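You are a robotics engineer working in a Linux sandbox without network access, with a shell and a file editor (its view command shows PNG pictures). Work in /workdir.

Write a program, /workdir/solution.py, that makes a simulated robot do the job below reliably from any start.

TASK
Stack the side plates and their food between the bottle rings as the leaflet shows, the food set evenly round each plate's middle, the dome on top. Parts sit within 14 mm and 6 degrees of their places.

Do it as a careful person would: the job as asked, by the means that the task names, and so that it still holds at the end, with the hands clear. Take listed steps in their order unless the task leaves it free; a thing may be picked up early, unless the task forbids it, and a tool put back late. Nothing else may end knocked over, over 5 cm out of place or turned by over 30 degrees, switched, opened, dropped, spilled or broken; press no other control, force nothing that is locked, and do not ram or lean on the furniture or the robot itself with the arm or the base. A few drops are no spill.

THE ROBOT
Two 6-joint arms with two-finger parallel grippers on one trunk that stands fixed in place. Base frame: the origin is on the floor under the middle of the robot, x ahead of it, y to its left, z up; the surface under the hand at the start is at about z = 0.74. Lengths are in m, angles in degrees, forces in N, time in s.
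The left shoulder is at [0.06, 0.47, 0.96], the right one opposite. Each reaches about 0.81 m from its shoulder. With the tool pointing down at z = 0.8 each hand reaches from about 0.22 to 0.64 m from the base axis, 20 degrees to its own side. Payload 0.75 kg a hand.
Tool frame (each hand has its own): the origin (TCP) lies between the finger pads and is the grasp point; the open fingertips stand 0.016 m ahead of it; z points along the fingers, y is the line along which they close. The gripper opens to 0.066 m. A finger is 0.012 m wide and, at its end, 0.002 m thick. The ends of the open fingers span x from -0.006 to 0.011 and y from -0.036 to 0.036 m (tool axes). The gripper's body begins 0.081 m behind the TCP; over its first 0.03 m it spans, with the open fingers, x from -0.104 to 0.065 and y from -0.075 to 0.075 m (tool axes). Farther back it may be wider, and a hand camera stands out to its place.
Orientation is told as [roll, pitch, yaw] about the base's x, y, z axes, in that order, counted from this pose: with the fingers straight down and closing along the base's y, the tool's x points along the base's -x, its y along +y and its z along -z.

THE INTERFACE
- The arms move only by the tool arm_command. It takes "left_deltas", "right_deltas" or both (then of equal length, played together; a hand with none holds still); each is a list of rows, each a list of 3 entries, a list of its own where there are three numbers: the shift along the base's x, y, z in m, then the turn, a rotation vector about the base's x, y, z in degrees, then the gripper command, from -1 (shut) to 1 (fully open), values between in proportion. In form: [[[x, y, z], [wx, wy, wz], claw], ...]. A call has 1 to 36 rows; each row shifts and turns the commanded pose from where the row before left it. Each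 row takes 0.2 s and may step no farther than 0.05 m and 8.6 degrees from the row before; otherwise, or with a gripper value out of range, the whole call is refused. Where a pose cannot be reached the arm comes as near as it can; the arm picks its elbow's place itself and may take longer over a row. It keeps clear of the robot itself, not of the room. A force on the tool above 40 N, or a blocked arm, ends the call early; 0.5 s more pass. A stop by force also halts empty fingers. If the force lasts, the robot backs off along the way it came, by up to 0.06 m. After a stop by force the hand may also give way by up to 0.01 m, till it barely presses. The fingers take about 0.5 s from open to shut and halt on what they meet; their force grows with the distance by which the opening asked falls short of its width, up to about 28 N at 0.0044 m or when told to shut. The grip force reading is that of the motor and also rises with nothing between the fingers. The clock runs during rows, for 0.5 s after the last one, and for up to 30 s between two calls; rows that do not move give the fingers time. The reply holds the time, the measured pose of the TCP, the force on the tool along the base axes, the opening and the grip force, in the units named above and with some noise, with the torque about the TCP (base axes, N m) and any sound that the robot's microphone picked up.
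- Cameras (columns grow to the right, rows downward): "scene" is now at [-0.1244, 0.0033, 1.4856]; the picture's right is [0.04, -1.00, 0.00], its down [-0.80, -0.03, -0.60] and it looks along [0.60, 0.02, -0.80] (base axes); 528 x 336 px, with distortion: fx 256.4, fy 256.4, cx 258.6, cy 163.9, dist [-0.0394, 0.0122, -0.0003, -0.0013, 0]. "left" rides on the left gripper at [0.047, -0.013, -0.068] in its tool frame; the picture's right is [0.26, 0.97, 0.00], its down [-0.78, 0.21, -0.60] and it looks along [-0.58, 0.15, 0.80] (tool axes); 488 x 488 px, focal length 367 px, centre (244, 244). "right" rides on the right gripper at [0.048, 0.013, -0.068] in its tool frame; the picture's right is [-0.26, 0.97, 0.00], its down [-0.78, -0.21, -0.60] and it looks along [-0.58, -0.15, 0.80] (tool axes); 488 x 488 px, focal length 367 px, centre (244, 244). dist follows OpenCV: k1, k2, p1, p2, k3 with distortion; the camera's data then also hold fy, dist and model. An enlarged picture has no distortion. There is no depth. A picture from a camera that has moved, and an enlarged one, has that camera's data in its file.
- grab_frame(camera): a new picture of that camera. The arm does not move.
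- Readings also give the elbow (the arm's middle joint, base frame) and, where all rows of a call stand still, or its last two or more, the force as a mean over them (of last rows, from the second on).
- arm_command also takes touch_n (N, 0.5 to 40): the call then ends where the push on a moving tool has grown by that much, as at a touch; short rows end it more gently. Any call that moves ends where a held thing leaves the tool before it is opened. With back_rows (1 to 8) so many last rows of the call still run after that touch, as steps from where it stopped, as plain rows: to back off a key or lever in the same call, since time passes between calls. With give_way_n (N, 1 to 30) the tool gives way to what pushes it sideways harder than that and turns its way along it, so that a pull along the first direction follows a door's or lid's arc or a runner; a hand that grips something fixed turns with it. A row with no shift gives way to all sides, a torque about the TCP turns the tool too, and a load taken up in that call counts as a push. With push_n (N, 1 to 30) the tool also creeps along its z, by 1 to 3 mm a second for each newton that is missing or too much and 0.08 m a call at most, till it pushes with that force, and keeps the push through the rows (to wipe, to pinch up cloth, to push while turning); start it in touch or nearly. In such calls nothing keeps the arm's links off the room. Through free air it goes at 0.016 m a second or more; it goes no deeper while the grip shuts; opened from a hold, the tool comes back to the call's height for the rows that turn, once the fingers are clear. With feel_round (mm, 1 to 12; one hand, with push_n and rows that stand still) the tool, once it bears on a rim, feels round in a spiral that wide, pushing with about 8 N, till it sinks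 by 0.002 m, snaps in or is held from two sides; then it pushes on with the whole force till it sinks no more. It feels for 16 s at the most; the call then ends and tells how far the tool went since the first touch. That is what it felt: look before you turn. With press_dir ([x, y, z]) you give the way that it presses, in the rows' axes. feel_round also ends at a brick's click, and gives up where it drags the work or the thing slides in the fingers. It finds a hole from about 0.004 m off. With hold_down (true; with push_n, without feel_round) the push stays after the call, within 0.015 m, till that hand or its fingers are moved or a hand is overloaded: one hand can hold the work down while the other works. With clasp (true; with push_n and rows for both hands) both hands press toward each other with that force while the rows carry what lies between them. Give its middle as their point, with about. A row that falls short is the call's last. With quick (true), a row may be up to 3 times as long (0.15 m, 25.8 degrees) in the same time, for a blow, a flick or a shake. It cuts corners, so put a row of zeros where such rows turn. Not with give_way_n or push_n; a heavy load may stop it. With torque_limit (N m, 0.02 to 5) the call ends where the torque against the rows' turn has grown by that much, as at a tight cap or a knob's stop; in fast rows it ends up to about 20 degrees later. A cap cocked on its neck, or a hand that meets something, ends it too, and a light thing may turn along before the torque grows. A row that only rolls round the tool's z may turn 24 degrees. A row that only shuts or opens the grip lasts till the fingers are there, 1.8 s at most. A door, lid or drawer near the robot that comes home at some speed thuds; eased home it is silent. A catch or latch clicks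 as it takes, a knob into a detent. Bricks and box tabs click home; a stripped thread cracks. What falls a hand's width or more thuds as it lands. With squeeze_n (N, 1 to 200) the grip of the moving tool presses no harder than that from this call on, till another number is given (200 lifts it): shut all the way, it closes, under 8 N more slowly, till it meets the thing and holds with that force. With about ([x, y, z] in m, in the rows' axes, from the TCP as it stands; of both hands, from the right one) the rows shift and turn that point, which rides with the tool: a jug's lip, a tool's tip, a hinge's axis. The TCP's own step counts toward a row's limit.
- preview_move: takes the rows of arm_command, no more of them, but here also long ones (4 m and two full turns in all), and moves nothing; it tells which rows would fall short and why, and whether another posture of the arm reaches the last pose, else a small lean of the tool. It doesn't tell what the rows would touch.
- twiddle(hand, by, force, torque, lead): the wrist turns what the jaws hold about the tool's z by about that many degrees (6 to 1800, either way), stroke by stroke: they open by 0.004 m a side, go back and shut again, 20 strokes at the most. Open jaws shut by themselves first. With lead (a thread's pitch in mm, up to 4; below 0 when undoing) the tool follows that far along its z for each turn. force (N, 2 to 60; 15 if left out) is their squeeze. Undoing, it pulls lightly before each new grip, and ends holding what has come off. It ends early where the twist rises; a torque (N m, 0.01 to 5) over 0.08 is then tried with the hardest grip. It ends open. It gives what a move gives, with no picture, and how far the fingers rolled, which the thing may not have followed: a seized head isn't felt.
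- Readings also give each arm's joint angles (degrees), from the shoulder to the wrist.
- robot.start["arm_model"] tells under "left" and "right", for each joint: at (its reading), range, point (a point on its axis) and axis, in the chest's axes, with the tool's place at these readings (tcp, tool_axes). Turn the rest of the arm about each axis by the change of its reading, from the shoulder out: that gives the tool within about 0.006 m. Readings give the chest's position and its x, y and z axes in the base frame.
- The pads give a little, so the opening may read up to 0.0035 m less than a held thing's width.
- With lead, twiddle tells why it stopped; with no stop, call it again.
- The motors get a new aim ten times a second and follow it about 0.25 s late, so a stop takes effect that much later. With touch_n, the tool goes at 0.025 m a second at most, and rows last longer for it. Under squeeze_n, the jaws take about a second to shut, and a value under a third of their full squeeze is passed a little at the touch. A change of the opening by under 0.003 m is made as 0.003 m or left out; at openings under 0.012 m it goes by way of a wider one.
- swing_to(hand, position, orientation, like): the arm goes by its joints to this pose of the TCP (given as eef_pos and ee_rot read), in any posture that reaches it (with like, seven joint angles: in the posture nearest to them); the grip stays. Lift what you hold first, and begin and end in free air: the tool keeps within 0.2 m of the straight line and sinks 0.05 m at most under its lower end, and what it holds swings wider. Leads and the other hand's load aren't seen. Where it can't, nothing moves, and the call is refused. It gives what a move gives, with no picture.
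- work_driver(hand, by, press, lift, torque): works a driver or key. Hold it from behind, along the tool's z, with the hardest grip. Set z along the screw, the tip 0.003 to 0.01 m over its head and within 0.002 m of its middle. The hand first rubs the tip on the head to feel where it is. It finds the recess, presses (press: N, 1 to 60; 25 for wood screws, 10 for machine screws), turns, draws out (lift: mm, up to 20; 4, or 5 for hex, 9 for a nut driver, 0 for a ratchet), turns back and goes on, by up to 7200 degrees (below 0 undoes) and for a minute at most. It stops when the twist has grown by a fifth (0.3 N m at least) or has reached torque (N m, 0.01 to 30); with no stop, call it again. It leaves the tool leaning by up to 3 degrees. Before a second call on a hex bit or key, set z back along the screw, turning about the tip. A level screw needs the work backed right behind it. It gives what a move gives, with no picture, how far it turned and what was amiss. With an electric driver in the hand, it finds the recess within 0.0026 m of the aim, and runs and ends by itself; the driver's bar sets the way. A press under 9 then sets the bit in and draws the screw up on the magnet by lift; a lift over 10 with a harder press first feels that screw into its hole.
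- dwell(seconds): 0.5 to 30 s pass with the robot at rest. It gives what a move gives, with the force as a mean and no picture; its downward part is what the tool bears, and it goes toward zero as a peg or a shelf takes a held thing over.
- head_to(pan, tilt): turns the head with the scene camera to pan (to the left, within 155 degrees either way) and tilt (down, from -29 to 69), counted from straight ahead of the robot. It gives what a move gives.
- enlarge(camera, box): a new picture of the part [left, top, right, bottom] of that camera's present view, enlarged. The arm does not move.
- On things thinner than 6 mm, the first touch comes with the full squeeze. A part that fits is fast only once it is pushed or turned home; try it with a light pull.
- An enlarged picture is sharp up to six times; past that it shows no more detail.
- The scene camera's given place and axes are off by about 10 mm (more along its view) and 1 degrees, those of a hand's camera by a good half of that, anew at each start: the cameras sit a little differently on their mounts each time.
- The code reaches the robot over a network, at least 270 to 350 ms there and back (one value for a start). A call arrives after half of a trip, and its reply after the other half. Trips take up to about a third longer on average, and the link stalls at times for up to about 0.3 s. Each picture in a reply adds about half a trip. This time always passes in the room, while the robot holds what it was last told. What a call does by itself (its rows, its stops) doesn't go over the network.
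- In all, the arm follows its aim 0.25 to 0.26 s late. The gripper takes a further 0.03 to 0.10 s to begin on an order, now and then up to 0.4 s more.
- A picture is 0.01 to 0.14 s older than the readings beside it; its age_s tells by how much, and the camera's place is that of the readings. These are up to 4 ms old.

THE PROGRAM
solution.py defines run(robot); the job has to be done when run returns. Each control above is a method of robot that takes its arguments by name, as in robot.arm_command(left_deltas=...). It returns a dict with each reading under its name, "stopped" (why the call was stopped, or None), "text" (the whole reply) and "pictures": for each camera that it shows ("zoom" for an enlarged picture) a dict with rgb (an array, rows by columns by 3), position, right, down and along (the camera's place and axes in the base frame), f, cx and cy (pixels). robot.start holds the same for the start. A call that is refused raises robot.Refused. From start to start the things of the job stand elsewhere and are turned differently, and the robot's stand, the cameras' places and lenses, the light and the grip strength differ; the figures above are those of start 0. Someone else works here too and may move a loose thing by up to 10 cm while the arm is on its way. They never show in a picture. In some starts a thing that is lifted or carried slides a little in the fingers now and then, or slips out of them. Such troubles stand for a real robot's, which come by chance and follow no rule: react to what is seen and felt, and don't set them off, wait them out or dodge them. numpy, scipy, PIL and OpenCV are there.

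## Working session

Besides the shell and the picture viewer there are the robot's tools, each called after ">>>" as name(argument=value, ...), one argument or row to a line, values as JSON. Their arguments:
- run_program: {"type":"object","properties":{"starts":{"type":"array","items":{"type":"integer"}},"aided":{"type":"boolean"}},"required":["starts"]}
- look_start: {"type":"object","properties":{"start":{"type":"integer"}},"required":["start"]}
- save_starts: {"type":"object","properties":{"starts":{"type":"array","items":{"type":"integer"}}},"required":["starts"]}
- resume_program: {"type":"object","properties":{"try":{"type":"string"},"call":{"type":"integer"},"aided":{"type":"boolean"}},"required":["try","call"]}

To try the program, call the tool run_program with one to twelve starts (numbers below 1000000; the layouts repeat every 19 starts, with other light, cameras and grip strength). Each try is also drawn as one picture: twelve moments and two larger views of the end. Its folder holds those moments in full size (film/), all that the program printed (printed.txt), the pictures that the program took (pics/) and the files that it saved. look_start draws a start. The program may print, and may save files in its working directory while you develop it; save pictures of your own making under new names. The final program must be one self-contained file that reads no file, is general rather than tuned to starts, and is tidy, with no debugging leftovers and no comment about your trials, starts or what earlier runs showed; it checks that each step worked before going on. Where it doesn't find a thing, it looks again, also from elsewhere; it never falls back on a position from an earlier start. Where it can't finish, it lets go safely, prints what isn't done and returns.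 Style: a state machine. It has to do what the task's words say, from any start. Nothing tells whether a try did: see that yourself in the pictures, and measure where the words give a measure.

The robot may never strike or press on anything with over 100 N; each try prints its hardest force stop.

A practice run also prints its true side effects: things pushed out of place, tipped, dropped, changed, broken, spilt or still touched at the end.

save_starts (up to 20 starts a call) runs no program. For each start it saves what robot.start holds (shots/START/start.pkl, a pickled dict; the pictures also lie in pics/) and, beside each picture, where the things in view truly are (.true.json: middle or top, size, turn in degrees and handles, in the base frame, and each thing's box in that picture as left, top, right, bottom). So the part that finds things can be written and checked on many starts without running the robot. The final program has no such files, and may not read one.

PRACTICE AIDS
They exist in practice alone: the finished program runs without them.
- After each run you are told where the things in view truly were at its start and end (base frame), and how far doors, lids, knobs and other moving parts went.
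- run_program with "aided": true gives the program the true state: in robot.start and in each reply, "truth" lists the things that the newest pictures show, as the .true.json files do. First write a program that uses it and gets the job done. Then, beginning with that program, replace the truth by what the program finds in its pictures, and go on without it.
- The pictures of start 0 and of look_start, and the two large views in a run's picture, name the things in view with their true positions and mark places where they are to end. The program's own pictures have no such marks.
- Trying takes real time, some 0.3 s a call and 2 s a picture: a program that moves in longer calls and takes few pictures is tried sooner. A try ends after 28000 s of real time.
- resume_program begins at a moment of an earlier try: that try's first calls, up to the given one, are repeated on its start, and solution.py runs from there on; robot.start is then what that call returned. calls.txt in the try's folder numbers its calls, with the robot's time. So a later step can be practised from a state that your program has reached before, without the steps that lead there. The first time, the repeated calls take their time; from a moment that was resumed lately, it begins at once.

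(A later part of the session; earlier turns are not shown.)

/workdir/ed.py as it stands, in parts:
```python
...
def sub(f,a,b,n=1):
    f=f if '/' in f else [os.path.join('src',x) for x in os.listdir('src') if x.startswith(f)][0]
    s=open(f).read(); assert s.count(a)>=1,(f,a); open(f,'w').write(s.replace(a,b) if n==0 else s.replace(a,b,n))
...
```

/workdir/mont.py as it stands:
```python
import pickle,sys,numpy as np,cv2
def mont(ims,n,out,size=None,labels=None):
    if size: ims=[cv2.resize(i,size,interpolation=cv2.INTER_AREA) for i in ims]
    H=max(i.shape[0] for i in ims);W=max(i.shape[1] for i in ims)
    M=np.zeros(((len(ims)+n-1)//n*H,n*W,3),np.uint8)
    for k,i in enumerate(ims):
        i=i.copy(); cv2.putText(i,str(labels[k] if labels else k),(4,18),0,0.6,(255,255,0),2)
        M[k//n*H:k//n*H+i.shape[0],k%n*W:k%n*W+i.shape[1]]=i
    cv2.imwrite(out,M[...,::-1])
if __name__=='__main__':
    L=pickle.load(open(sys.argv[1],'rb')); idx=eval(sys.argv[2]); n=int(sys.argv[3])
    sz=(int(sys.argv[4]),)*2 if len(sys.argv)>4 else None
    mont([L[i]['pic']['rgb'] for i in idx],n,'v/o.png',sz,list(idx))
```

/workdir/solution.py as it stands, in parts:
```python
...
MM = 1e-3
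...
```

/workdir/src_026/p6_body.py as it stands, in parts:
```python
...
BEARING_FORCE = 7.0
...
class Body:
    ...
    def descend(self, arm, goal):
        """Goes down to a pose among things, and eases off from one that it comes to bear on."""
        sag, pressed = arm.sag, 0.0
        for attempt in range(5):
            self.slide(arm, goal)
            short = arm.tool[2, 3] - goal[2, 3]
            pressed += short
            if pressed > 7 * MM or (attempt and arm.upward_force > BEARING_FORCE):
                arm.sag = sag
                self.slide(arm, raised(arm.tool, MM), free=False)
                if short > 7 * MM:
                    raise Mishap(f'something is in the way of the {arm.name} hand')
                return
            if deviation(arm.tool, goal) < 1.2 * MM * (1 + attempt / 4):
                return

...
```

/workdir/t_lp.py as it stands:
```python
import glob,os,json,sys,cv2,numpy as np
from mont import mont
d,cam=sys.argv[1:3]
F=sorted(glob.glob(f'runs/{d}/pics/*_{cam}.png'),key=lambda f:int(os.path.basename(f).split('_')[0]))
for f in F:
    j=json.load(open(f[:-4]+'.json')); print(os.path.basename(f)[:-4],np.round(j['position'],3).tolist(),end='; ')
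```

```bash
cd /workdir; for s in 212 219 221; do echo; echo == $s; python3 t_lp.py 026_start$s right | tr ';' '\n' | tail -n +12 | sed 's/_right//; s/0\././g; s/, /,/g' | tr '\n' ';'; done
```

```text
== 212
 078 [.59,-.418,1.035]; 087 [.424,-.14,.859]; 101 [.448,-.146,.836]; 107 [.491,-.456,.853]; 118 [.492,-.435,.865]; 128 [.416,-.195,.885]; 143 [.406,-.192,.863]; 148 [.588,-.564,.869]; 156 [.582,-.564,.882]; 166 [.352,-.11,.886]; 180 [.346,-.111,.864]; 184 [.492,-.554,.87]; 194 [.494,-.557,.882]; 204 [.447,-.024,.882]; 218 [.436,-.025,.854]; 223 [.505,-.552,.865]; 234 [.506,-.55,.881]; 245 [.405,.034,.912]; 268 [.316,.059,.892]; 283 [.328,.06,.875]; 289 [.482,-.527,.89]; 300 [.486,-.518,.908]; 344 [.358,-.04,.86]; 357 [.369,-.029,.832]; 364 [.429,-.493,.918]; 374 [.418,-.477,.93]; 383 [.383,-.268,.89]; 396 [.38,-.268,.868]; 400 [.512,-.577,.936]; 408 [.51,-.574,.947]; 418 [.307,-.137,.889]; 434 [.308,-.14,.866]; 437 [.467,-.577,.937]; 449 [.47,-.576,.952]; 495 [.327,.063,.906]; 511 [.324,.061,.883]; 516 [.483,-.54,.961]; 528 [.485,-.542,.979]; 537 [.454,-.273,.862]; 550 [.468,-.295,.841]; 554 [.448,-.475,.986]; 563 [.439,-.462,.996]; 572 [.33,-.236,.888]; 583 [.329,-.238,.863]; 588 [.569,-.55,1.001]; 601 [.568,-.545,1.012]; 610 [.285,-.206,.885]; 624 [.281,-.207,.863]; 628 [.503,-.627,1.007]; 640 [.503,-.627,1.024]; 649 [.332,-.419,.964]; 661 [.328,-.416,.942]; 666 [.536,-.541,1.081]; 675 [.535,-.54,1.097]; 
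== 219
 077 [.681,-.412,1.058]; 087 [.5,-.123,.858]; 101 [.52,-.114,.829]; 108 [.477,-.32,.848]; 118 [.492,-.303,.864]; 128 [.447,.014,.893]; 140 [.443,.027,.871]; 146 [.438,-.485,.873]; 156 [.436,-.474,.887]; 166 [.342,-.003,.86]; 179 [.342,.018,.841]; 183 [.574,-.362,.842]; 192 [.558,-.355,.853]; 203 [.59,-.384,.88]; 215 [.593,-.381,.853]; 220 [.406,-.421,.868]; 229 [.409,-.425,.885]; 239 [.393,-.018,.843]; 253 [.394,.007,.829]; 258 [.569,-.356,.829]; 269 [.543,-.339,.837]; 280 [.625,-.468,.87]; 294 [.628,-.469,.85]; 301 [.423,-.422,.865]; 311 [.428,-.421,.882]; 361 [.486,.014,.917]; 373 [.488,.024,.894]; 379 [.496,-.486,.907]; 387 [.495,-.474,.919]; 433 [.444,-.124,.857]; 446 [.458,-.12,.831]; 452 [.359,-.346,.915]; 462 [.356,-.324,.932]; 471 [.452,-.126,.892]; 485 [.444,-.12,.874]; 489 [.413,-.442,.931]; 497 [.399,-.442,.944]; 507 [.234,.035,.873]; 532 [.25,.018,.881]; 544 [.254,.008,.856]; 548 [.411,-.44,.951]; 551 [.402,-.441,.945]; 560 [.412,-.44,.955]; 653 [.488,.012,.915]; 669 [.487,.023,.895]; 674 [.496,-.486,.974]; 682 [.497,-.473,.986]; 691 [.468,-.184,.857]; 704 [.474,-.208,.834]; 708 [.403,-.323,.98]; 711 [.381,-.332,.979]; 719 [.377,-.314,.988]; 728 [.315,-.103,.887]; 743 [.317,-.101,.871]; 747 [.486,-.423,.998]; 756 [.486,-.423,1.015]; 765 [.316,-.052,.887]; 780 [.472,-.425,1.166]; 783 [.275,-.218,1.049]; 785 [.285,-.464,1.047]; 792 [.318,-.052,.888]; 804 [.314,-.054,.864]; 808 [.414,-.496,.997]; 820 [.415,-.497,1.011]; 829 [.349,-.283,.963]; 840 [.348,-.285,.94]; 843 [.409,-.478,1.085]; 851 [.406,-.48,1.098]; 
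== 221
 076 [.72,-.516,1.063]; 087 [.438,-.187,.86]; 100 [.458,-.189,.834]; 105 [.498,-.462,.848]; 117 [.498,-.44,.86]; 127 [.428,-.18,.885]; 140 [.42,-.182,.861]; 146 [.622,-.567,.869]; 156 [.615,-.564,.885]; 166 [.363,-.097,.886]; 180 [.355,-.095,.863]; 183 [.524,-.552,.87]; 196 [.524,-.556,.883]; 207 [.453,-.009,.888]; 222 [.444,-.013,.862]; 227 [.539,-.552,.866]; 236 [.544,-.549,.879]; 248 [.344,.01,.898]; 263 [.34,.019,.875]; 268 [.508,-.509,.889]; 277 [.498,-.51,.903]; 324 [.359,-.025,.859]; 339 [.372,-.011,.832]; 342 [.372,-.01,.844]; 346 [.391,-.021,.858]; 358 [.381,-.03,.877]; 368 [.38,-.032,.856]; 383 [.392,-.02,.831]; 412 [.429,-.077,.871]; 428 [.45,-.074,.842]; 434 [.451,-.519,.919]; 437 [.462,-.499,.917]; 448 [.454,-.482,.93]; 458 [.395,-.234,.892]; 473 [.394,-.236,.867]; 477 [.547,-.576,.935]; 489 [.548,-.576,.947]; 497 [.305,-.216,.877]; 511 [.315,-.213,.856]; 515 [.488,-.576,.927]; 527 [.478,-.574,.943]; 572 [.331,.072,.911]; 589 [.329,.071,.894]; 594 [.519,-.541,.964]; 603 [.517,-.54,.986]; 613 [.496,-.338,.858]; 626 [.611,-.566,1.118]; 629 [.355,-.588,.994]; 632 [.555,-.297,1.038]; 641 [.494,-.351,.858]; 655 [.51,-.365,.839]; 659 [.462,-.491,.982]; 668 [.453,-.476,.996]; 676 [.327,-.194,.885]; 691 [.326,-.196,.868]; 695 [.604,-.55,1.003]; 704 [.602,-.551,1.013]; 712 [.308,-.293,.884]; 726 [.308,-.293,.868]; 730 [.536,-.625,.995]; 739 [.534,-.624,1.008]; 748 [.351,-.472,.962]; 761 [.349,-.471,.94]; 766 [.556,-.637,1.081]; 776 [.554,-.636,1.094]; 
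```

```bash
cd /workdir; python3 - <<'E'
import cv2,glob
from mont import mont
ims=[];L=[]
for s,ks in((212,(245,246,268,269)),(219,(507,508,532,533)),(219,(548,551,765,766)),(221,(324,339,340,358)),(221,(383,384,412,413)),(221,(613,614,641,642))):
    for k in ks:
        f=glob.glob(f'runs/026_start{s}/pics/{k}_*.png')[0]; ims.append(cv2.imread(f)[...,::-1]); L.append(f'{s} {k}')
mont(ims,4,'v/o.png',(360,280),L)
E
```

```text
(no output)
```

View /workdir/v/o.png

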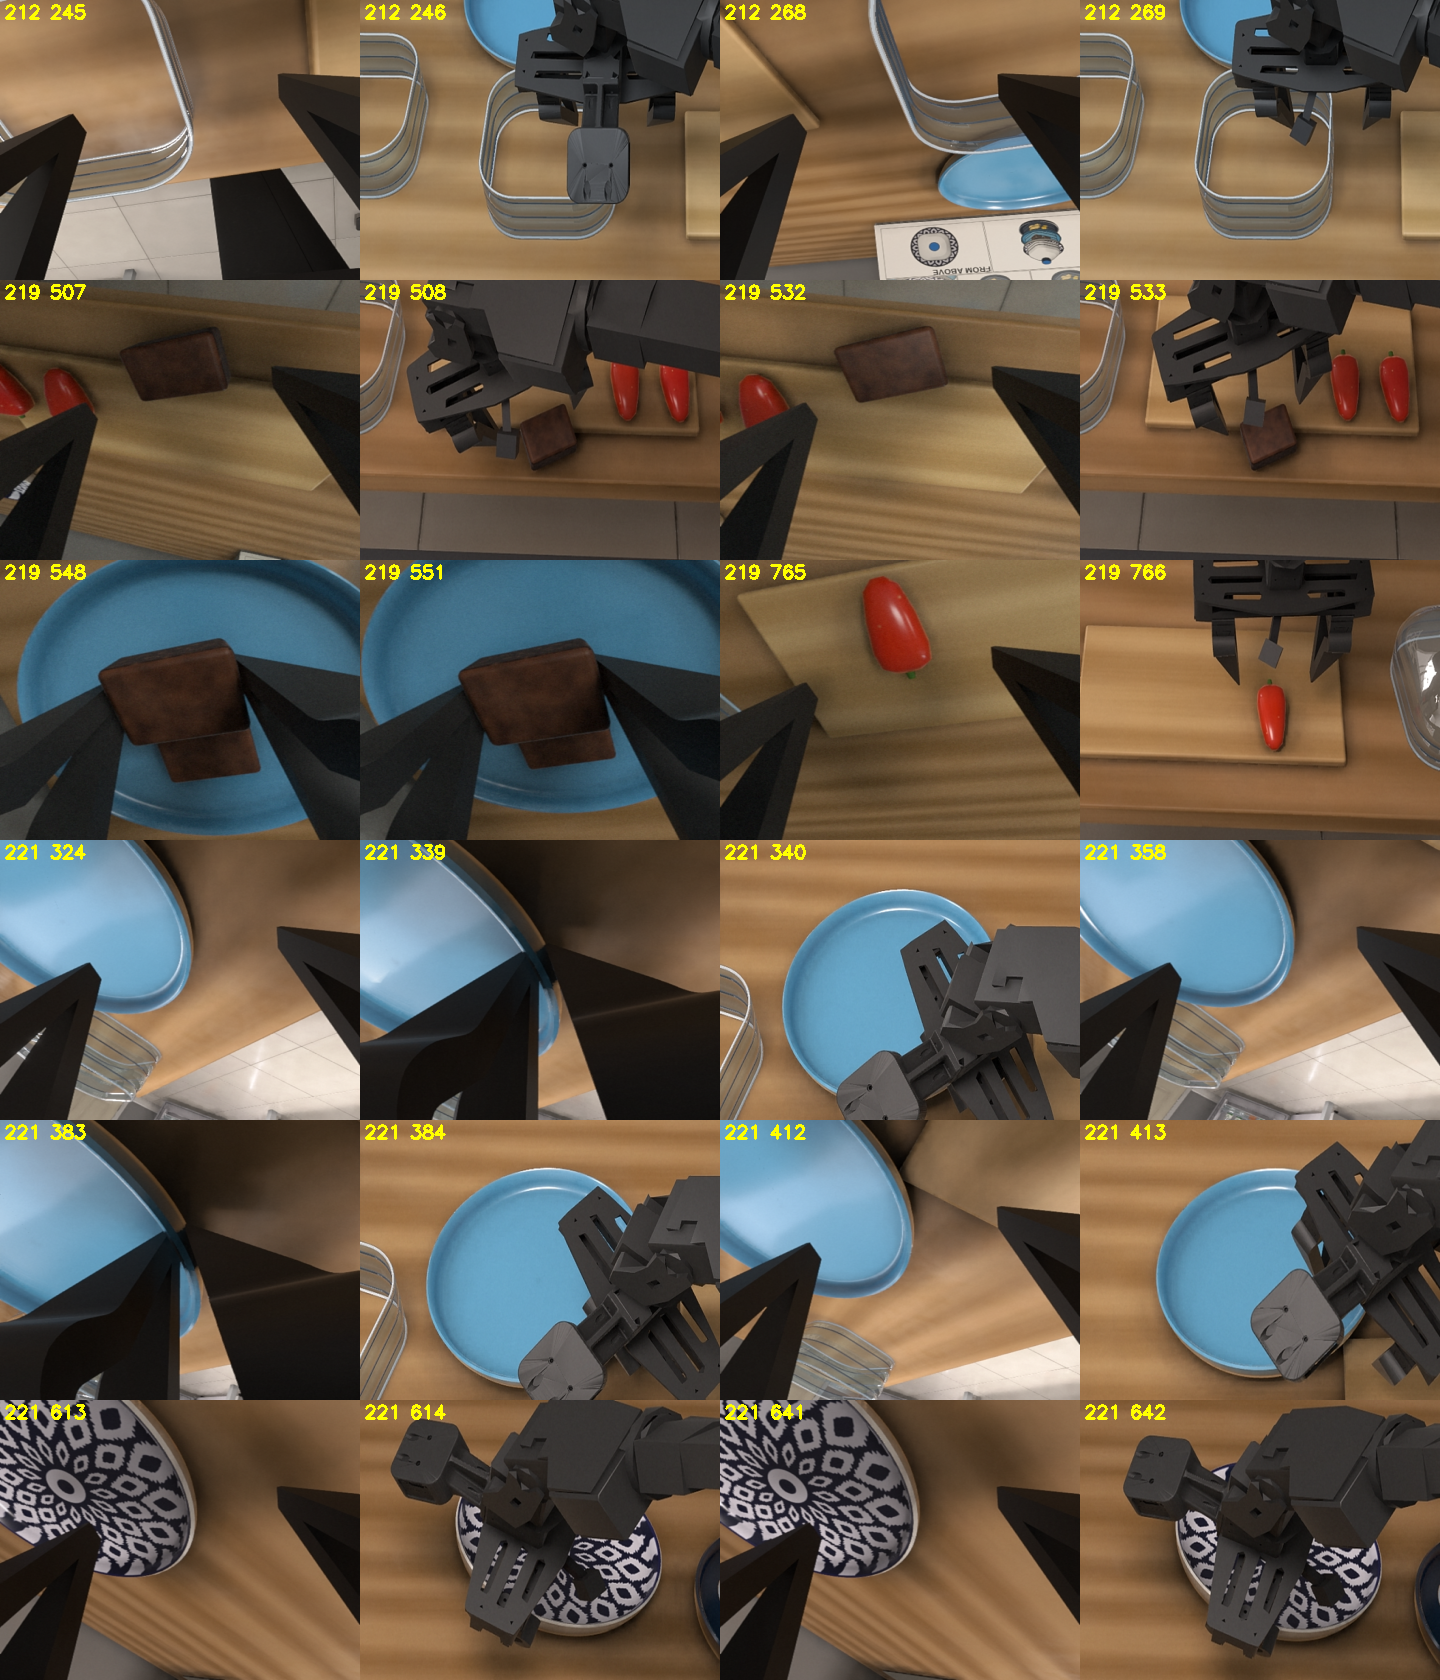

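```bash
cd /workdir; python3 - <<'E'
from ed import *
sub('p6','''        """Goes down to a pose among things, and eases off from one that it comes to bear on."""
''','''        """Goes down to a pose among things, and eases off from one that it comes to bear on.

        The joints' friction alone can leave the hand well short, so a block takes some force, too.
        """
''')
sub('p6','''            pressed += short
            if pressed > 7 * MM or (attempt and arm.upward_force > BEARING_FORCE):
''','''            bearing = arm.upward_force > BEARING_FORCE
            pressed += short if bearing else min(short, 4 * MM)
            if pressed > 7 * MM or (attempt and bearing):
''')
E
grep -n "def descend" -A22 src/p6_body.py; ./build.sh; awk 'length>100' solution.py | wc -l; cp -r src src_027
```

```text
211:    def descend(self, arm, goal):
212-        """Goes down to a pose among things, and eases off from one that it comes to bear on.
213-
214-        The joints' friction alone can leave the hand well short, so a block takes some force, too.
215-        """
216-        sag, pressed = arm.sag, 0.0
217-        for attempt in range(5):
218-            self.slide(arm, goal)
219-            short = arm.tool[2, 3] - goal[2, 3]
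220-            bearing = arm.upward_force > BEARING_FORCE
221-            pressed += short if bearing else min(short, 4 * MM)
222-            if pressed > 7 * MM or (attempt and bearing):
223-                arm.sag = sag
224-                self.slide(arm, raised(arm.tool, MM), free=False)
225-                if short > 7 * MM:
226-                    raise Mishap(f'something is in the way of the {arm.name} hand')
227-                return
228-            if deviation(arm.tool, goal) < 1.2 * MM * (1 + attempt / 4):
229-                return
230-
231-    def grip(self, arm, opening, **options):
232-        arm.claw = float(np.clip(2 * opening / FULL_OPENING - 1, -1, 1))
233-        self.send(arm, [arm.aim], **options)
2482 solution.py
0
```

>>> run_program(
  starts=[222,223,224,225,226,227,228,229,231,232,237,238],
)

```text
start 222: the program ran to its end; ended at 1156 s after 649 calls; force stops 0; side effects: none; picture: runs/027_start222/film.png
truly, at the start (base frame, m): navy side plate middle [0.535, 0.037, 0.75], turned 166.0 degrees; pale blue side plate middle [0.543, 0.276, 0.75], turned -92.0 degrees; patterned side plate middle [0.563, -0.297, 0.75], turned 179.0 degrees; bottle ring middle [0.387, 0.454, 0.77], turned -90.0 degrees; bottle ring middle [0.323, 0.253, 0.77], turned -93.0 degrees; bottle dome middle [0.332, -0.275, 0.792], turned 152.0 degrees; apple piece middle [0.355, 0.073, 0.764], turned -95.0 degrees; apple piece middle [0.299, 0.072, 0.764], turned -95.0 degrees; apple piece middle [0.359, -0.012, 0.764], turned -89.0 degrees; brownie middle [0.282, 0.001, 0.763], turned -7.0 degrees; brownie middle [0.36, -0.102, 0.763], turned -84.0 degrees; mini pepper middle [0.299, -0.078, 0.761], turned 4.0 degrees;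 mini pepper middle [0.3, -0.126, 0.761], turned 7.0 degrees; snack board middle [0.327, -0.018, 0.745], turned -89.0 degrees
truly, at the end (base frame, m): navy side plate middle [0.437, -0.472, 0.75], turned 25.0 degrees; pale blue side plate middle [0.438, -0.472, 0.816], turned 162.0 degrees; patterned side plate middle [0.435, -0.472, 0.882], turned 128.0 degrees; bottle ring middle [0.436, -0.469, 0.776], turned -89.0 degrees; bottle ring middle [0.437, -0.47, 0.842], turned 1.0 degrees; bottle dome middle [0.436, -0.473, 0.93], turned 90.0 degrees; apple piece middle [0.409, -0.488, 0.76], turned -59.0 degrees; apple piece middle [0.432, -0.442, 0.76], turned -179.0 degrees; brownie middle [0.414, -0.473, 0.825], turned 90.0 degrees; mini pepper middle [0.415, -0.474, 0.889], turned 91.0 degrees; mini pepper middle [0.457, -0.471, 0.889], turned -90.0 degrees
The stack is complete.

start 223: the program ran to its end; ended at 1428 s after 757 calls; force stops 0; side effects: none; picture: runs/027_start223/film.png
truly, at the start (base frame, m): navy side plate middle [0.536, -0.095, 0.75], turned 178.0 degrees; pale blue side plate middle [0.538, 0.168, 0.75], turned -98.0 degrees; patterned side plate middle [0.574, -0.346, 0.75], turned -96.0 degrees; bottle ring middle [0.328, 0.318, 0.77], turned -82.0 degrees; bottle ring middle [0.327, 0.116, 0.77], turned -93.0 degrees; bottle dome middle [0.377, -0.408, 0.792], turned -176.0 degrees; apple piece middle [0.36, -0.012, 0.764], turned -97.0 degrees; apple piece middle [0.304, -0.011, 0.764], turned -97.0 degrees; apple piece middle [0.36, -0.097, 0.764], turned -92.0 degrees; brownie middle [0.299, -0.126, 0.763], turned 13.0 degrees; brownie middle [0.358, -0.187, 0.763], turned -86.0 degrees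; mini pepper middle [0.288, -0.195, 0.761], turned 167.0 degrees; mini pepper middle [0.383, -0.291, 0.751], turned -10.0 degrees; snack board middle [0.329, -0.101, 0.745], turned -91.0 degrees
truly, at the end (base frame, m): navy side plate middle [0.529, 0.405, 0.75], turned -51.0 degrees; pale blue side plate middle [0.532, 0.403, 0.816], turned -55.0 degrees; patterned side plate middle [0.528, 0.406, 0.882], turned -51.0 degrees; bottle ring middle [0.53, 0.404, 0.842], turned -90.0 degrees; bottle ring middle [0.527, 0.407, 0.776], turned -1.0 degrees; bottle dome middle [0.529, 0.408, 0.93], turned 0.0 degrees; apple piece middle [0.501, 0.391, 0.76], turned -59.0 degrees; brownie middle [0.505, 0.404, 0.825], turned -90.0 degrees; mini pepper middle [0.506, 0.406, 0.889], turned 90.0 degrees; mini pepper middle [0.548, 0.409, 0.889], turned -90.0 degrees
The stack is complete.

start 224: the program ran to its end; ended at 1132 s after 635 calls; force stops 0; side effects: none; picture: runs/027_start224/film.png
truly, at the start (base frame, m): navy side plate middle [0.581, -0.022, 0.75], turned -89.0 degrees; pale blue side plate middle [0.602, 0.266, 0.75], turned -101.0 degrees; patterned side plate middle [0.637, -0.309, 0.75], turned -71.0 degrees; bottle ring middle [0.381, 0.401, 0.77], turned 176.0 degrees; bottle ring middle [0.387, 0.218, 0.77], turned -78.0 degrees; bottle dome middle [0.412, -0.324, 0.792], turned -89.0 degrees; apple piece middle [0.418, 0.019, 0.764], turned -93.0 degrees; apple piece middle [0.362, 0.016, 0.764], turned -93.0 degrees; apple piece middle [0.424, -0.066, 0.764], turned -88.0 degrees; brownie middle [0.348, -0.066, 0.763], turned -77.0 degrees; brownie middle [0.438, -0.188, 0.763], turned 101.0 degrees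; mini pepper middle [0.314, -0.28, 0.751], turned -94.0 degrees; mini pepper middle [0.301, 0.055, 0.751], turned 78.0 degrees; snack board middle [0.393, -0.072, 0.745], turned -87.0 degrees
truly, at the end (base frame, m): navy side plate middle [0.522, -0.508, 0.75], turned 144.0 degrees; pale blue side plate middle [0.52, -0.506, 0.816], turned 38.0 degrees; patterned side plate middle [0.521, -0.509, 0.882], turned -97.0 degrees; bottle ring middle [0.521, -0.507, 0.842], turned 0.0 degrees; bottle ring middle [0.521, -0.507, 0.776], turned 90.0 degrees; bottle dome middle [0.522, -0.508, 0.93], turned -90.0 degrees; apple piece middle [0.495, -0.523, 0.76], turned -58.0 degrees; apple piece middle [0.521, -0.476, 0.76], turned -178.0 degrees; brownie middle [0.495, -0.507, 0.825], turned 90.0 degrees; mini pepper middle [0.543, -0.508, 0.889], turned -89.0 degrees; mini pepper middle [0.502, -0.509, 0.889], turned 91.0 degrees
The stack is complete.

start 225: the program ran to its end; ended at 1121 s after 615 calls; force stops 0; side effects: none; picture: runs/027_start225/film.png
truly, at the start (base frame, m): navy side plate middle [0.609, -0.105, 0.75], turned -91.0 degrees; pale blue side plate middle [0.578, 0.137, 0.75], turned -85.0 degrees; patterned side plate middle [0.626, -0.418, 0.75], turned 31.0 degrees; bottle ring middle [0.374, 0.258, 0.77], turned -98.0 degrees; bottle ring middle [0.39, 0.081, 0.77], turned -92.0 degrees; bottle dome middle [0.406, -0.403, 0.792], turned -98.0 degrees; apple piece middle [0.418, -0.068, 0.764], turned -96.0 degrees; apple piece middle [0.362, -0.067, 0.764], turned -96.0 degrees; apple piece middle [0.419, -0.153, 0.764], turned -91.0 degrees; brownie middle [0.357, -0.151, 0.763], turned -91.0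 degrees; brownie middle [0.418, -0.243, 0.763], turned -86.0 degrees; mini pepper middle [0.333, -0.211, 0.761], turned 160.0 degrees; mini pepper middle [0.362, -0.28, 0.761], turned 90.0 degrees; snack board middle [0.387, -0.157, 0.745], turned -91.0 degrees
truly, at the end (base frame, m): navy side plate middle [0.482, -0.596, 0.75], turned 148.0 degrees; pale blue side plate middle [0.481, -0.595, 0.816], turned 166.0 degrees; patterned side plate middle [0.481, -0.596, 0.882], turned -2.0 degrees; bottle ring middle [0.482, -0.595, 0.842], turned -89.0 degrees; bottle ring middle [0.481, -0.595, 0.776], turned -180.0 degrees; bottle dome middle [0.484, -0.596, 0.93], turned -89.0 degrees; apple piece middle [0.456, -0.611, 0.76], turned -59.0 degrees; apple piece middle [0.477, -0.565, 0.76], turned 180.0 degrees; brownie middle [0.458, -0.596, 0.825], turned -90.0 degrees; mini pepper middle [0.462, -0.598, 0.889], turned 90.0 degrees; mini pepper middle [0.503, -0.595, 0.889], turned -89.0 degrees
The stack is complete.

start 226: the program ran to its end; ended at 1074 s after 605 calls; force stops 0; side effects: none; picture: runs/027_start226/film.png
truly, at the start (base frame, m): navy side plate middle [0.587, -0.168, 0.75], turned -78.0 degrees; pale blue side plate middle [0.586, 0.071, 0.75], turned -176.0 degrees; patterned side plate middle [0.618, -0.414, 0.75], turned 0.0 degrees; bottle ring middle [0.49, 0.294, 0.77], turned -100.0 degrees; bottle ring middle [0.398, 0.131, 0.77], turned -95.0 degrees; bottle dome middle [0.41, -0.46, 0.792], turned -95.0 degrees; apple piece middle [0.412, -0.06, 0.764], turned -102.0 degrees; apple piece middle [0.357, -0.054, 0.764], turned -102.0 degrees; apple piece middle [0.405, -0.144, 0.764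], turned -97.0 degrees; brownie middle [0.339, -0.151, 0.763], turned -178.0 degrees; brownie middle [0.407, -0.262, 0.763], turned 7.0 degrees; mini pepper middle [0.338, -0.202, 0.761], turned -3.0 degrees; mini pepper middle [0.332, -0.319, 0.751], turned -97.0 degrees; snack board middle [0.373, -0.146, 0.745], turned -96.0 degrees
truly, at the end (base frame, m): navy side plate middle [0.54, -0.619, 0.75], turned -167.0 degrees; pale blue side plate middle [0.541, -0.619, 0.816], turned 73.0 degrees; patterned side plate middle [0.54, -0.62, 0.882], turned -25.0 degrees; bottle ring middle [0.543, -0.619, 0.842], turned -179.0 degrees; bottle ring middle [0.537, -0.618, 0.776], turned -90.0 degrees; bottle dome middle [0.542, -0.62, 0.93], turned -90.0 degrees; apple piece middle [0.513, -0.634, 0.76], turned -60.0 degrees; apple piece middle [0.541, -0.588, 0.76], turned -179.0 degrees; brownie middle [0.517, -0.619, 0.825], turned 90.0 degrees; mini pepper middle [0.52, -0.621, 0.889], turned 89.0 degrees; mini pepper middle [0.562, -0.621, 0.889], turned -91.0 degrees
The stack is complete.

start 227: the program ran to its end; ended at 733 s after 360 calls; force stops 0; side effects: none; picture: runs/027_start227/film.png
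truly, at the start (base frame, m): navy side plate middle [0.585, -0.144, 0.75], turned -167.0 degrees; pale blue side plate middle [0.591, 0.151, 0.75], turned -94.0 degrees; patterned side plate middle [0.625, -0.42, 0.75], turned -3.0 degrees; bottle ring middle [0.389, 0.244, 0.77], turned -93.0 degrees; bottle ring middle [0.37, 0.086, 0.77], turned -89.0 degrees; bottle dome middle [0.381, -0.448, 0.792], turned -79.0 degrees; apple piece middle [0.398, -0.063, 0.764], turned -92.0 degrees; apple piece middle [0.342, -0.067, 0.764], turned -92.0 degrees; apple piece middle [0.405, -0.148, 0.764], turned -87.0 degrees; brownie middle [0.305, -0.144, 0.762], turned 48.0 degrees; brownie middle [0.432, -0.241, 0.763], turned -85.0 degrees; mini pepper middle [0.349, -0.217, 0.761], turned 7.0 degrees; mini pepper middle [0.312, -0.284, 0.758], turned -151.0 degrees; snack board middle [0.374, -0.155, 0.745], turned -86.0 degrees
truly, at the end (base frame, m): navy side plate middle [0.509, -0.607, 0.75], turned 105.0 degrees; pale blue side plate middle [0.511, -0.607, 0.816], turned 132.0 degrees; patterned side plate middle [0.625, -0.42, 0.75], turned -3.0 degrees; bottle ring middle [0.389, 0.244, 0.77], turned -93.0 degrees; bottle ring middle [0.512, -0.607, 0.776], turned 180.0 degrees; bottle dome middle [0.381, -0.448, 0.792], turned -79.0 degrees; apple piece middle [0.482, -0.622, 0.76], turned -58.0 degrees; apple piece middle [0.509, -0.577, 0.76], turned -180.0 degrees; brownie middle [0.305, -0.144, 0.762], turned 48.0 degrees; brownie middle [0.531, -0.608, 0.825], turned -91.0 degrees; mini pepper middle [0.349, -0.217, 0.761], turned 7.0 degrees; mini pepper middle [0.311, -0.284, 0.758], turned -151.0 degrees
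Not done (no hand can bring the brownie to its place). Still open: brownie, bottle ring, patterned plate, pepper, pepper, dome.

start 228: the program ran to its end; ended at 1303 s after 707 calls; force stops 0; side effects: none; picture: runs/027_start228/film.png
truly, at the start (base frame, m): navy side plate middle [0.574, -0.143, 0.75], turned -88.0 degrees; pale blue side plate middle [0.58, 0.109, 0.75], turned -91.0 degrees; patterned side plate middle [0.69, -0.382, 0.75], turned -89.0 degrees; bottle ring middle [0.46, 0.328, 0.77], turned -84.0 degrees; bottle ring middle [0.372, 0.134, 0.77], turned -93.0 degrees; bottle dome middle [0.447, -0.439, 0.792], turned 107.0 degrees; apple piece middle [0.407, -0.063, 0.764], turned -94.0 degrees; apple piece middle [0.351, -0.065, 0.764], turned -94.0 degrees; apple piece middle [0.412, -0.148, 0.764], turned -88.0 degrees; brownie middle [0.299, -0.131, 0.758], turned 86.0 degrees; brownie middle [0.433, -0.294, 0.76], turned -157.0 degrees; mini pepper middle [0.354, -0.215, 0.761], turned 5.0 degrees; mini pepper middle [0.311, -0.295, 0.752], turned 112.0 degrees; snack board middle [0.381, -0.154, 0.745], turned -88.0 degrees
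truly, at the end (base frame, m): navy side plate middle [0.526, -0.615, 0.75], turned 170.0 degrees; pale blue side plate middle [0.526, -0.615, 0.816], turned 159.0 degrees; patterned side plate middle [0.527, -0.618, 0.882], turned -130.0 degrees; bottle ring middle [0.527, -0.615, 0.842], turned -89.0 degrees; bottle ring middle [0.527, -0.617, 0.776], turned 91.0 degrees; bottle dome middle [0.528, -0.62, 0.93], turned 90.0 degrees; apple piece middle [0.497, -0.631, 0.76], turned -60.0 degrees; apple piece middle [0.522, -0.584, 0.76], turned -179.0 degrees; brownie middle [0.505, -0.615, 0.825], turned 90.0 degrees; brownie middle [0.548, -0.614, 0.825], turned 90.0 degrees; mini pepper middle [0.55, -0.617, 0.889], turned -89.0 degrees; mini pepper middle [0.506, -0.619, 0.889], turned 91.0 degrees
carry (pepper): stopped in row 14 (right hand): the held thing left the tool; the commanded pose is now the measured one
The stack is complete.

start 229: the program ran to its end; ended at 1103 s after 610 calls; force stops 0; side effects: none; picture: runs/027_start229/film.png
truly, at the start (base frame, m): navy side plate middle [0.608, -0.136, 0.75], turned -98.0 degrees; pale blue side plate middle [0.603, 0.184, 0.75], turned 95.0 degrees; patterned side plate middle [0.594, -0.415, 0.75], turned -97.0 degrees; bottle ring middle [0.392, 0.276, 0.77], turned -88.0 degrees; bottle ring middle [0.383, 0.106, 0.77], turned 93.0 degrees; bottle dome middle [0.388, -0.404, 0.792], turned -79.0 degrees; apple piece middle [0.419, -0.042, 0.764], turned -102.0 degrees; apple piece middle [0.363, -0.035, 0.764], turned -102.0 degrees; apple piece middle [0.411, -0.126, 0.764], turned -97.0 degrees; brownie middle [0.303, -0.105, 0.758], turned -105.0 degrees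; brownie middle [0.402, -0.216, 0.763], turned -91.0 degrees; mini pepper middle [0.344, -0.184, 0.761], turned -3.0 degrees; mini pepper middle [0.339, -0.232, 0.761], turned 0.0 degrees; snack board middle [0.38, -0.128, 0.745], turned -96.0 degrees
truly, at the end (base frame, m): navy side plate middle [0.452, -0.591, 0.75], turned 140.0 degrees; pale blue side plate middle [0.454, -0.588, 0.816], turned -14.0 degrees; patterned side plate middle [0.45, -0.59, 0.882], turned -134.0 degrees; bottle ring middle [0.453, -0.589, 0.842], turned 90.0 degrees; bottle ring middle [0.45, -0.591, 0.776], turned 0.0 degrees; bottle dome middle [0.452, -0.592, 0.93], turned -89.0 degrees; apple piece middle [0.426, -0.607, 0.76], turned -60.0 degrees; apple piece middle [0.451, -0.562, 0.76], turned -179.0 degrees; brownie middle [0.429, -0.59, 0.825], turned -90.0 degrees; mini pepper middle [0.432, -0.591, 0.889], turned 89.0 degrees; mini pepper middle [0.472, -0.591, 0.889], turned -90.0 degrees
The stack is complete.

start 231: the program ran to its end; ended at 1174 s after 642 calls; force stops 0; side effects: none; picture: runs/027_start231/film.png
truly, at the start (base frame, m): navy side plate middle [0.578, -0.093, 0.75], turned -94.0 degrees; pale blue side plate middle [0.579, 0.137, 0.75], turned -88.0 degrees; patterned side plate middle [0.597, -0.341, 0.75], turned -117.0 degrees; bottle ring middle [0.422, 0.319, 0.77], turned -90.0 degrees; bottle ring middle [0.386, 0.111, 0.77], turned -90.0 degrees; bottle dome middle [0.378, -0.422, 0.792], turned -96.0 degrees; apple piece middle [0.412, -0.065, 0.764], turned -95.0 degrees; apple piece middle [0.356, -0.065, 0.764], turned -95.0 degrees; apple piece middle [0.414, -0.15, 0.764], turned -90.0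 degrees; brownie middle [0.353, -0.15, 0.763], turned -90.0 degrees; brownie middle [0.429, -0.264, 0.763], turned -71.0 degrees; mini pepper middle [0.297, -0.166, 0.751], turned 91.0 degrees; mini pepper middle [0.331, -0.276, 0.761], turned -73.0 degrees; snack board middle [0.383, -0.155, 0.745], turned -90.0 degrees
truly, at the end (base frame, m): navy side plate middle [0.538, -0.585, 0.75], turned 169.0 degrees; pale blue side plate middle [0.536, -0.583, 0.816], turned -161.0 degrees; patterned side plate middle [0.538, -0.583, 0.882], turned -166.0 degrees; bottle ring middle [0.538, -0.584, 0.842], turned -90.0 degrees; bottle ring middle [0.536, -0.584, 0.776], turned -180.0 degrees; bottle dome middle [0.539, -0.585, 0.93], turned -180.0 degrees; apple piece middle [0.512, -0.601, 0.76], turned -60.0 degrees; apple piece middle [0.541, -0.555, 0.76], turned -179.0 degrees; brownie middle [0.515, -0.586, 0.825], turned -90.0 degrees; mini pepper middle [0.518, -0.585, 0.889], turned 90.0 degrees; mini pepper middle [0.56, -0.587, 0.889], turned -91.0 degrees
The stack is complete.

start 232: the program ran to its end; ended at 1356 s after 722 calls; force stops 0; side effects: none; picture: runs/027_start232/film.png
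truly, at the start (base frame, m): navy side plate middle [0.591, 0.034, 0.75], turned -71.0 degrees; pale blue side plate middle [0.592, 0.299, 0.75], turned -77.0 degrees; patterned side plate middle [0.589, -0.245, 0.75], turned 77.0 degrees; bottle ring middle [0.384, 0.44, 0.77], turned -87.0 degrees; bottle ring middle [0.378, 0.214, 0.77], turned -89.0 degrees; bottle dome middle [0.379, -0.262, 0.792], turned -85.0 degrees; apple piece middle [0.412, 0.085, 0.764], turned -95.0 degrees; apple piece middle [0.356, 0.085, 0.764], turned -95.0 degrees; apple piece middle [0.414, 0.0, 0.764], turned -90.0 degrees; brownie middle [0.307, 0.008, 0.759], turned 91.0 degrees; brownie middle [0.415, -0.09, 0.763], turned -85.0 degrees; mini pepper middle [0.354, -0.065, 0.761], turned 4.0 degrees; mini pepper middle [0.354, -0.113, 0.761], turned 7.0 degrees; snack board middle [0.383, -0.005, 0.745], turned -90.0 degrees
truly, at the end (base frame, m): navy side plate middle [0.476, -0.453, 0.75], turned 138.0 degrees; pale blue side plate middle [0.477, -0.454, 0.816], turned -138.0 degrees; patterned side plate middle [0.472, -0.452, 0.882], turned 51.0 degrees; bottle ring middle [0.477, -0.452, 0.776], turned -180.0 degrees; bottle ring middle [0.478, -0.453, 0.842], turned -90.0 degrees; bottle dome middle [0.474, -0.452, 0.93], turned -90.0 degrees; apple piece middle [0.447, -0.469, 0.76], turned -61.0 degrees; apple piece middle [0.475, -0.421, 0.76], turned -178.0 degrees; brownie middle [0.454, -0.453, 0.825], turned 91.0 degrees; mini pepper middle [0.452, -0.454, 0.889], turned 90.0 degrees; mini pepper middle [0.494, -0.453, 0.889], turned -91.0 degrees
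carry (apple piece): stopped in row 24 (right hand): the held thing left the tool; the commanded pose is now the measured one
The stack is complete.

start 237: the program ran to its end; ended at 1312 s after 711 calls; force stops 0; side effects: none; picture: runs/027_start237/film.png
truly, at the start (base frame, m): navy side plate middle [0.577, 0.021, 0.75], turned -86.0 degrees; pale blue side plate middle [0.574, 0.312, 0.75], turned -91.0 degrees; patterned side plate middle [0.615, -0.252, 0.75], turned -143.0 degrees; bottle ring middle [0.376, 0.407, 0.77], turned -81.0 degrees; bottle ring middle [0.382, 0.233, 0.77], turned -103.0 degrees; bottle dome middle [0.387, -0.268, 0.792], turned -78.0 degrees; apple piece middle [0.424, 0.088, 0.764], turned -100.0 degrees; apple piece middle [0.368, 0.092, 0.764], turned -100.0 degrees; apple piece middle [0.419, 0.003, 0.764], turned -95.0 degrees; brownie middle [0.338, 0.013, 0.763], turned -27.0 degrees; brownie middle [0.443, -0.143, 0.76], turned -77.0 degrees; mini pepper middle [0.354, -0.057, 0.761], turned -1.0 degrees; mini pepper middle [0.351, -0.105, 0.761], turned 2.0 degrees; snack board middle [0.388, 0.001, 0.745], turned -94.0 degrees
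truly, at the end (base frame, m): navy side plate middle [0.491, -0.456, 0.75], turned 140.0 degrees; pale blue side plate middle [0.49, -0.458, 0.816], turned -149.0 degrees; patterned side plate middle [0.494, -0.456, 0.882], turned -172.0 degrees; bottle ring middle [0.492, -0.457, 0.776], turned -90.0 degrees; bottle ring middle [0.491, -0.457, 0.842], turned -90.0 degrees; bottle dome middle [0.495, -0.457, 0.93], turned -90.0 degrees; apple piece middle [0.464, -0.473, 0.76], turned -61.0 degrees; apple piece middle [0.49, -0.426, 0.76], turned 179.0 degrees; brownie middle [0.467, -0.458, 0.825], turned -91.0 degrees; mini pepper middle [0.473, -0.457, 0.889], turned 90.0 degrees; mini pepper middle [0.516, -0.458, 0.889], turned -91.0 degrees
carry (navy plate): stopped in row 9 (right hand): the held thing left the tool; the commanded pose is now the measured one
The stack is complete.

start 238: the program ran to its end; ended at 1267 s after 722 calls; force stops 0; side effects: none; picture: runs/027_start238/film.png
truly, at the start (base frame, m): navy side plate middle [0.588, 0.015, 0.75], turned -104.0 degrees; pale blue side plate middle [0.594, 0.271, 0.75], turned -86.0 degrees; patterned side plate middle [0.6, -0.277, 0.75], turned -76.0 degrees; bottle ring middle [0.393, 0.391, 0.77], turned -85.0 degrees; bottle ring middle [0.379, 0.223, 0.77], turned -95.0 degrees; bottle dome middle [0.388, -0.256, 0.792], turned -81.0 degrees; apple piece middle [0.412, 0.085, 0.764], turned -95.0 degrees; apple piece middle [0.356, 0.085, 0.764], turned -95.0 degrees; apple piece middle [0.414, 0.0, 0.764], turned -90.0 degrees; brownie middle [0.306, 0.008, 0.759], turned -68.0 degrees; brownie middle [0.431, -0.15, 0.758], turned 5.0 degrees; mini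 pepper middle [0.354, -0.065, 0.761], turned 4.0 degrees; mini pepper middle [0.354, -0.113, 0.761], turned 7.0 degrees; snack board middle [0.383, -0.005, 0.745], turned -90.0 degrees
truly, at the end (base frame, m): navy side plate middle [0.453, -0.45, 0.75], turned 91.0 degrees; pale blue side plate middle [0.452, -0.45, 0.816], turned -140.0 degrees; patterned side plate middle [0.453, -0.45, 0.882], turned -106.0 degrees; bottle ring middle [0.453, -0.451, 0.776], turned -180.0 degrees; bottle ring middle [0.453, -0.448, 0.842], turned -179.0 degrees; bottle dome middle [0.455, -0.45, 0.93], turned -91.0 degrees; apple piece middle [0.427, -0.469, 0.76], turned -59.0 degrees; apple piece middle [0.45, -0.419, 0.76], turned -180.0 degrees; brownie middle [0.429, -0.45, 0.825], turned -90.0 degrees; mini pepper middle [0.431, -0.449, 0.889], turned 92.0 degrees; mini pepper middle [0.473, -0.448, 0.889], turned -91.0 degrees
The stack is complete.
```

```bash
cd /workdir
ls runs/027_start227/pics | grep png | sort -n | tail -32 | tr '\n' ' '; tail -30 runs/027_start227/calls.txt | tr '\n' ';'; python3 - <<'E'
import cv2,glob,os
from mont import mont
F=sorted(glob.glob('runs/027_start227/pics/*.png'),key=lambda f:int(os.path.basename(f).split('_')[0]))
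H=[f for f in F if 'zoom' not in f][-3:]
k=F.index(H[0])
S=[F[k-1]]+H+F[-2:]
mont([cv2.imread(f)[...,::-1] for f in S],3,'v/o.png',(488,400),[os.path.basename(f) for f in S])
E
```

```text
333_zoom.png 342_right.png 343_zoom.png 348_right.png 349_zoom.png 357_right.png 358_zoom.png 360_zoom.png 361_zoom.png 362_zoom.png 363_zoom.png 367_right.png 368_zoom.png 369_zoom.png 370_zoom.png 371_zoom.png 372_zoom.png 380_right.png 381_zoom.png 383_right.png 384_zoom.png 393_right.png 394_zoom.png 396_zoom.png 397_zoom.png 398_zoom.png 399_zoom.png 400_zoom.png 401_zoom.png 402_zoom.png 403_zoom.png 404_zoom.png 331 687.1 s arm_command;332 688.4 s arm_command;333 690.9 s arm_command;334 692.1 s arm_command;335 694.6 s arm_command;336 696.9 s arm_command;337 697.3 s grab_frame;338 697.9 s enlarge;339 703.8 s arm_command;340 704.1 s grab_frame;341 704.7 s enlarge;342 706.5 s arm_command;343 708.6 s arm_command;344 709.9 s arm_command;345 711.2 s arm_command;346 713.3 s arm_command;347 716.4 s arm_command;348 717.9 s arm_command;349 718.2 s grab_frame;350 718.8 s enlarge;351 725.5 s arm_command;352 725.9 s enlarge;353 726.5 s enlarge;354 727.0 s enlarge;355 727.5 s enlarge;356 728.7 s enlarge;357 731.1 s enlarge;358 731.6 s enlarge;359 732.2 s enlarge;360 732.8 s enlarge;
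```

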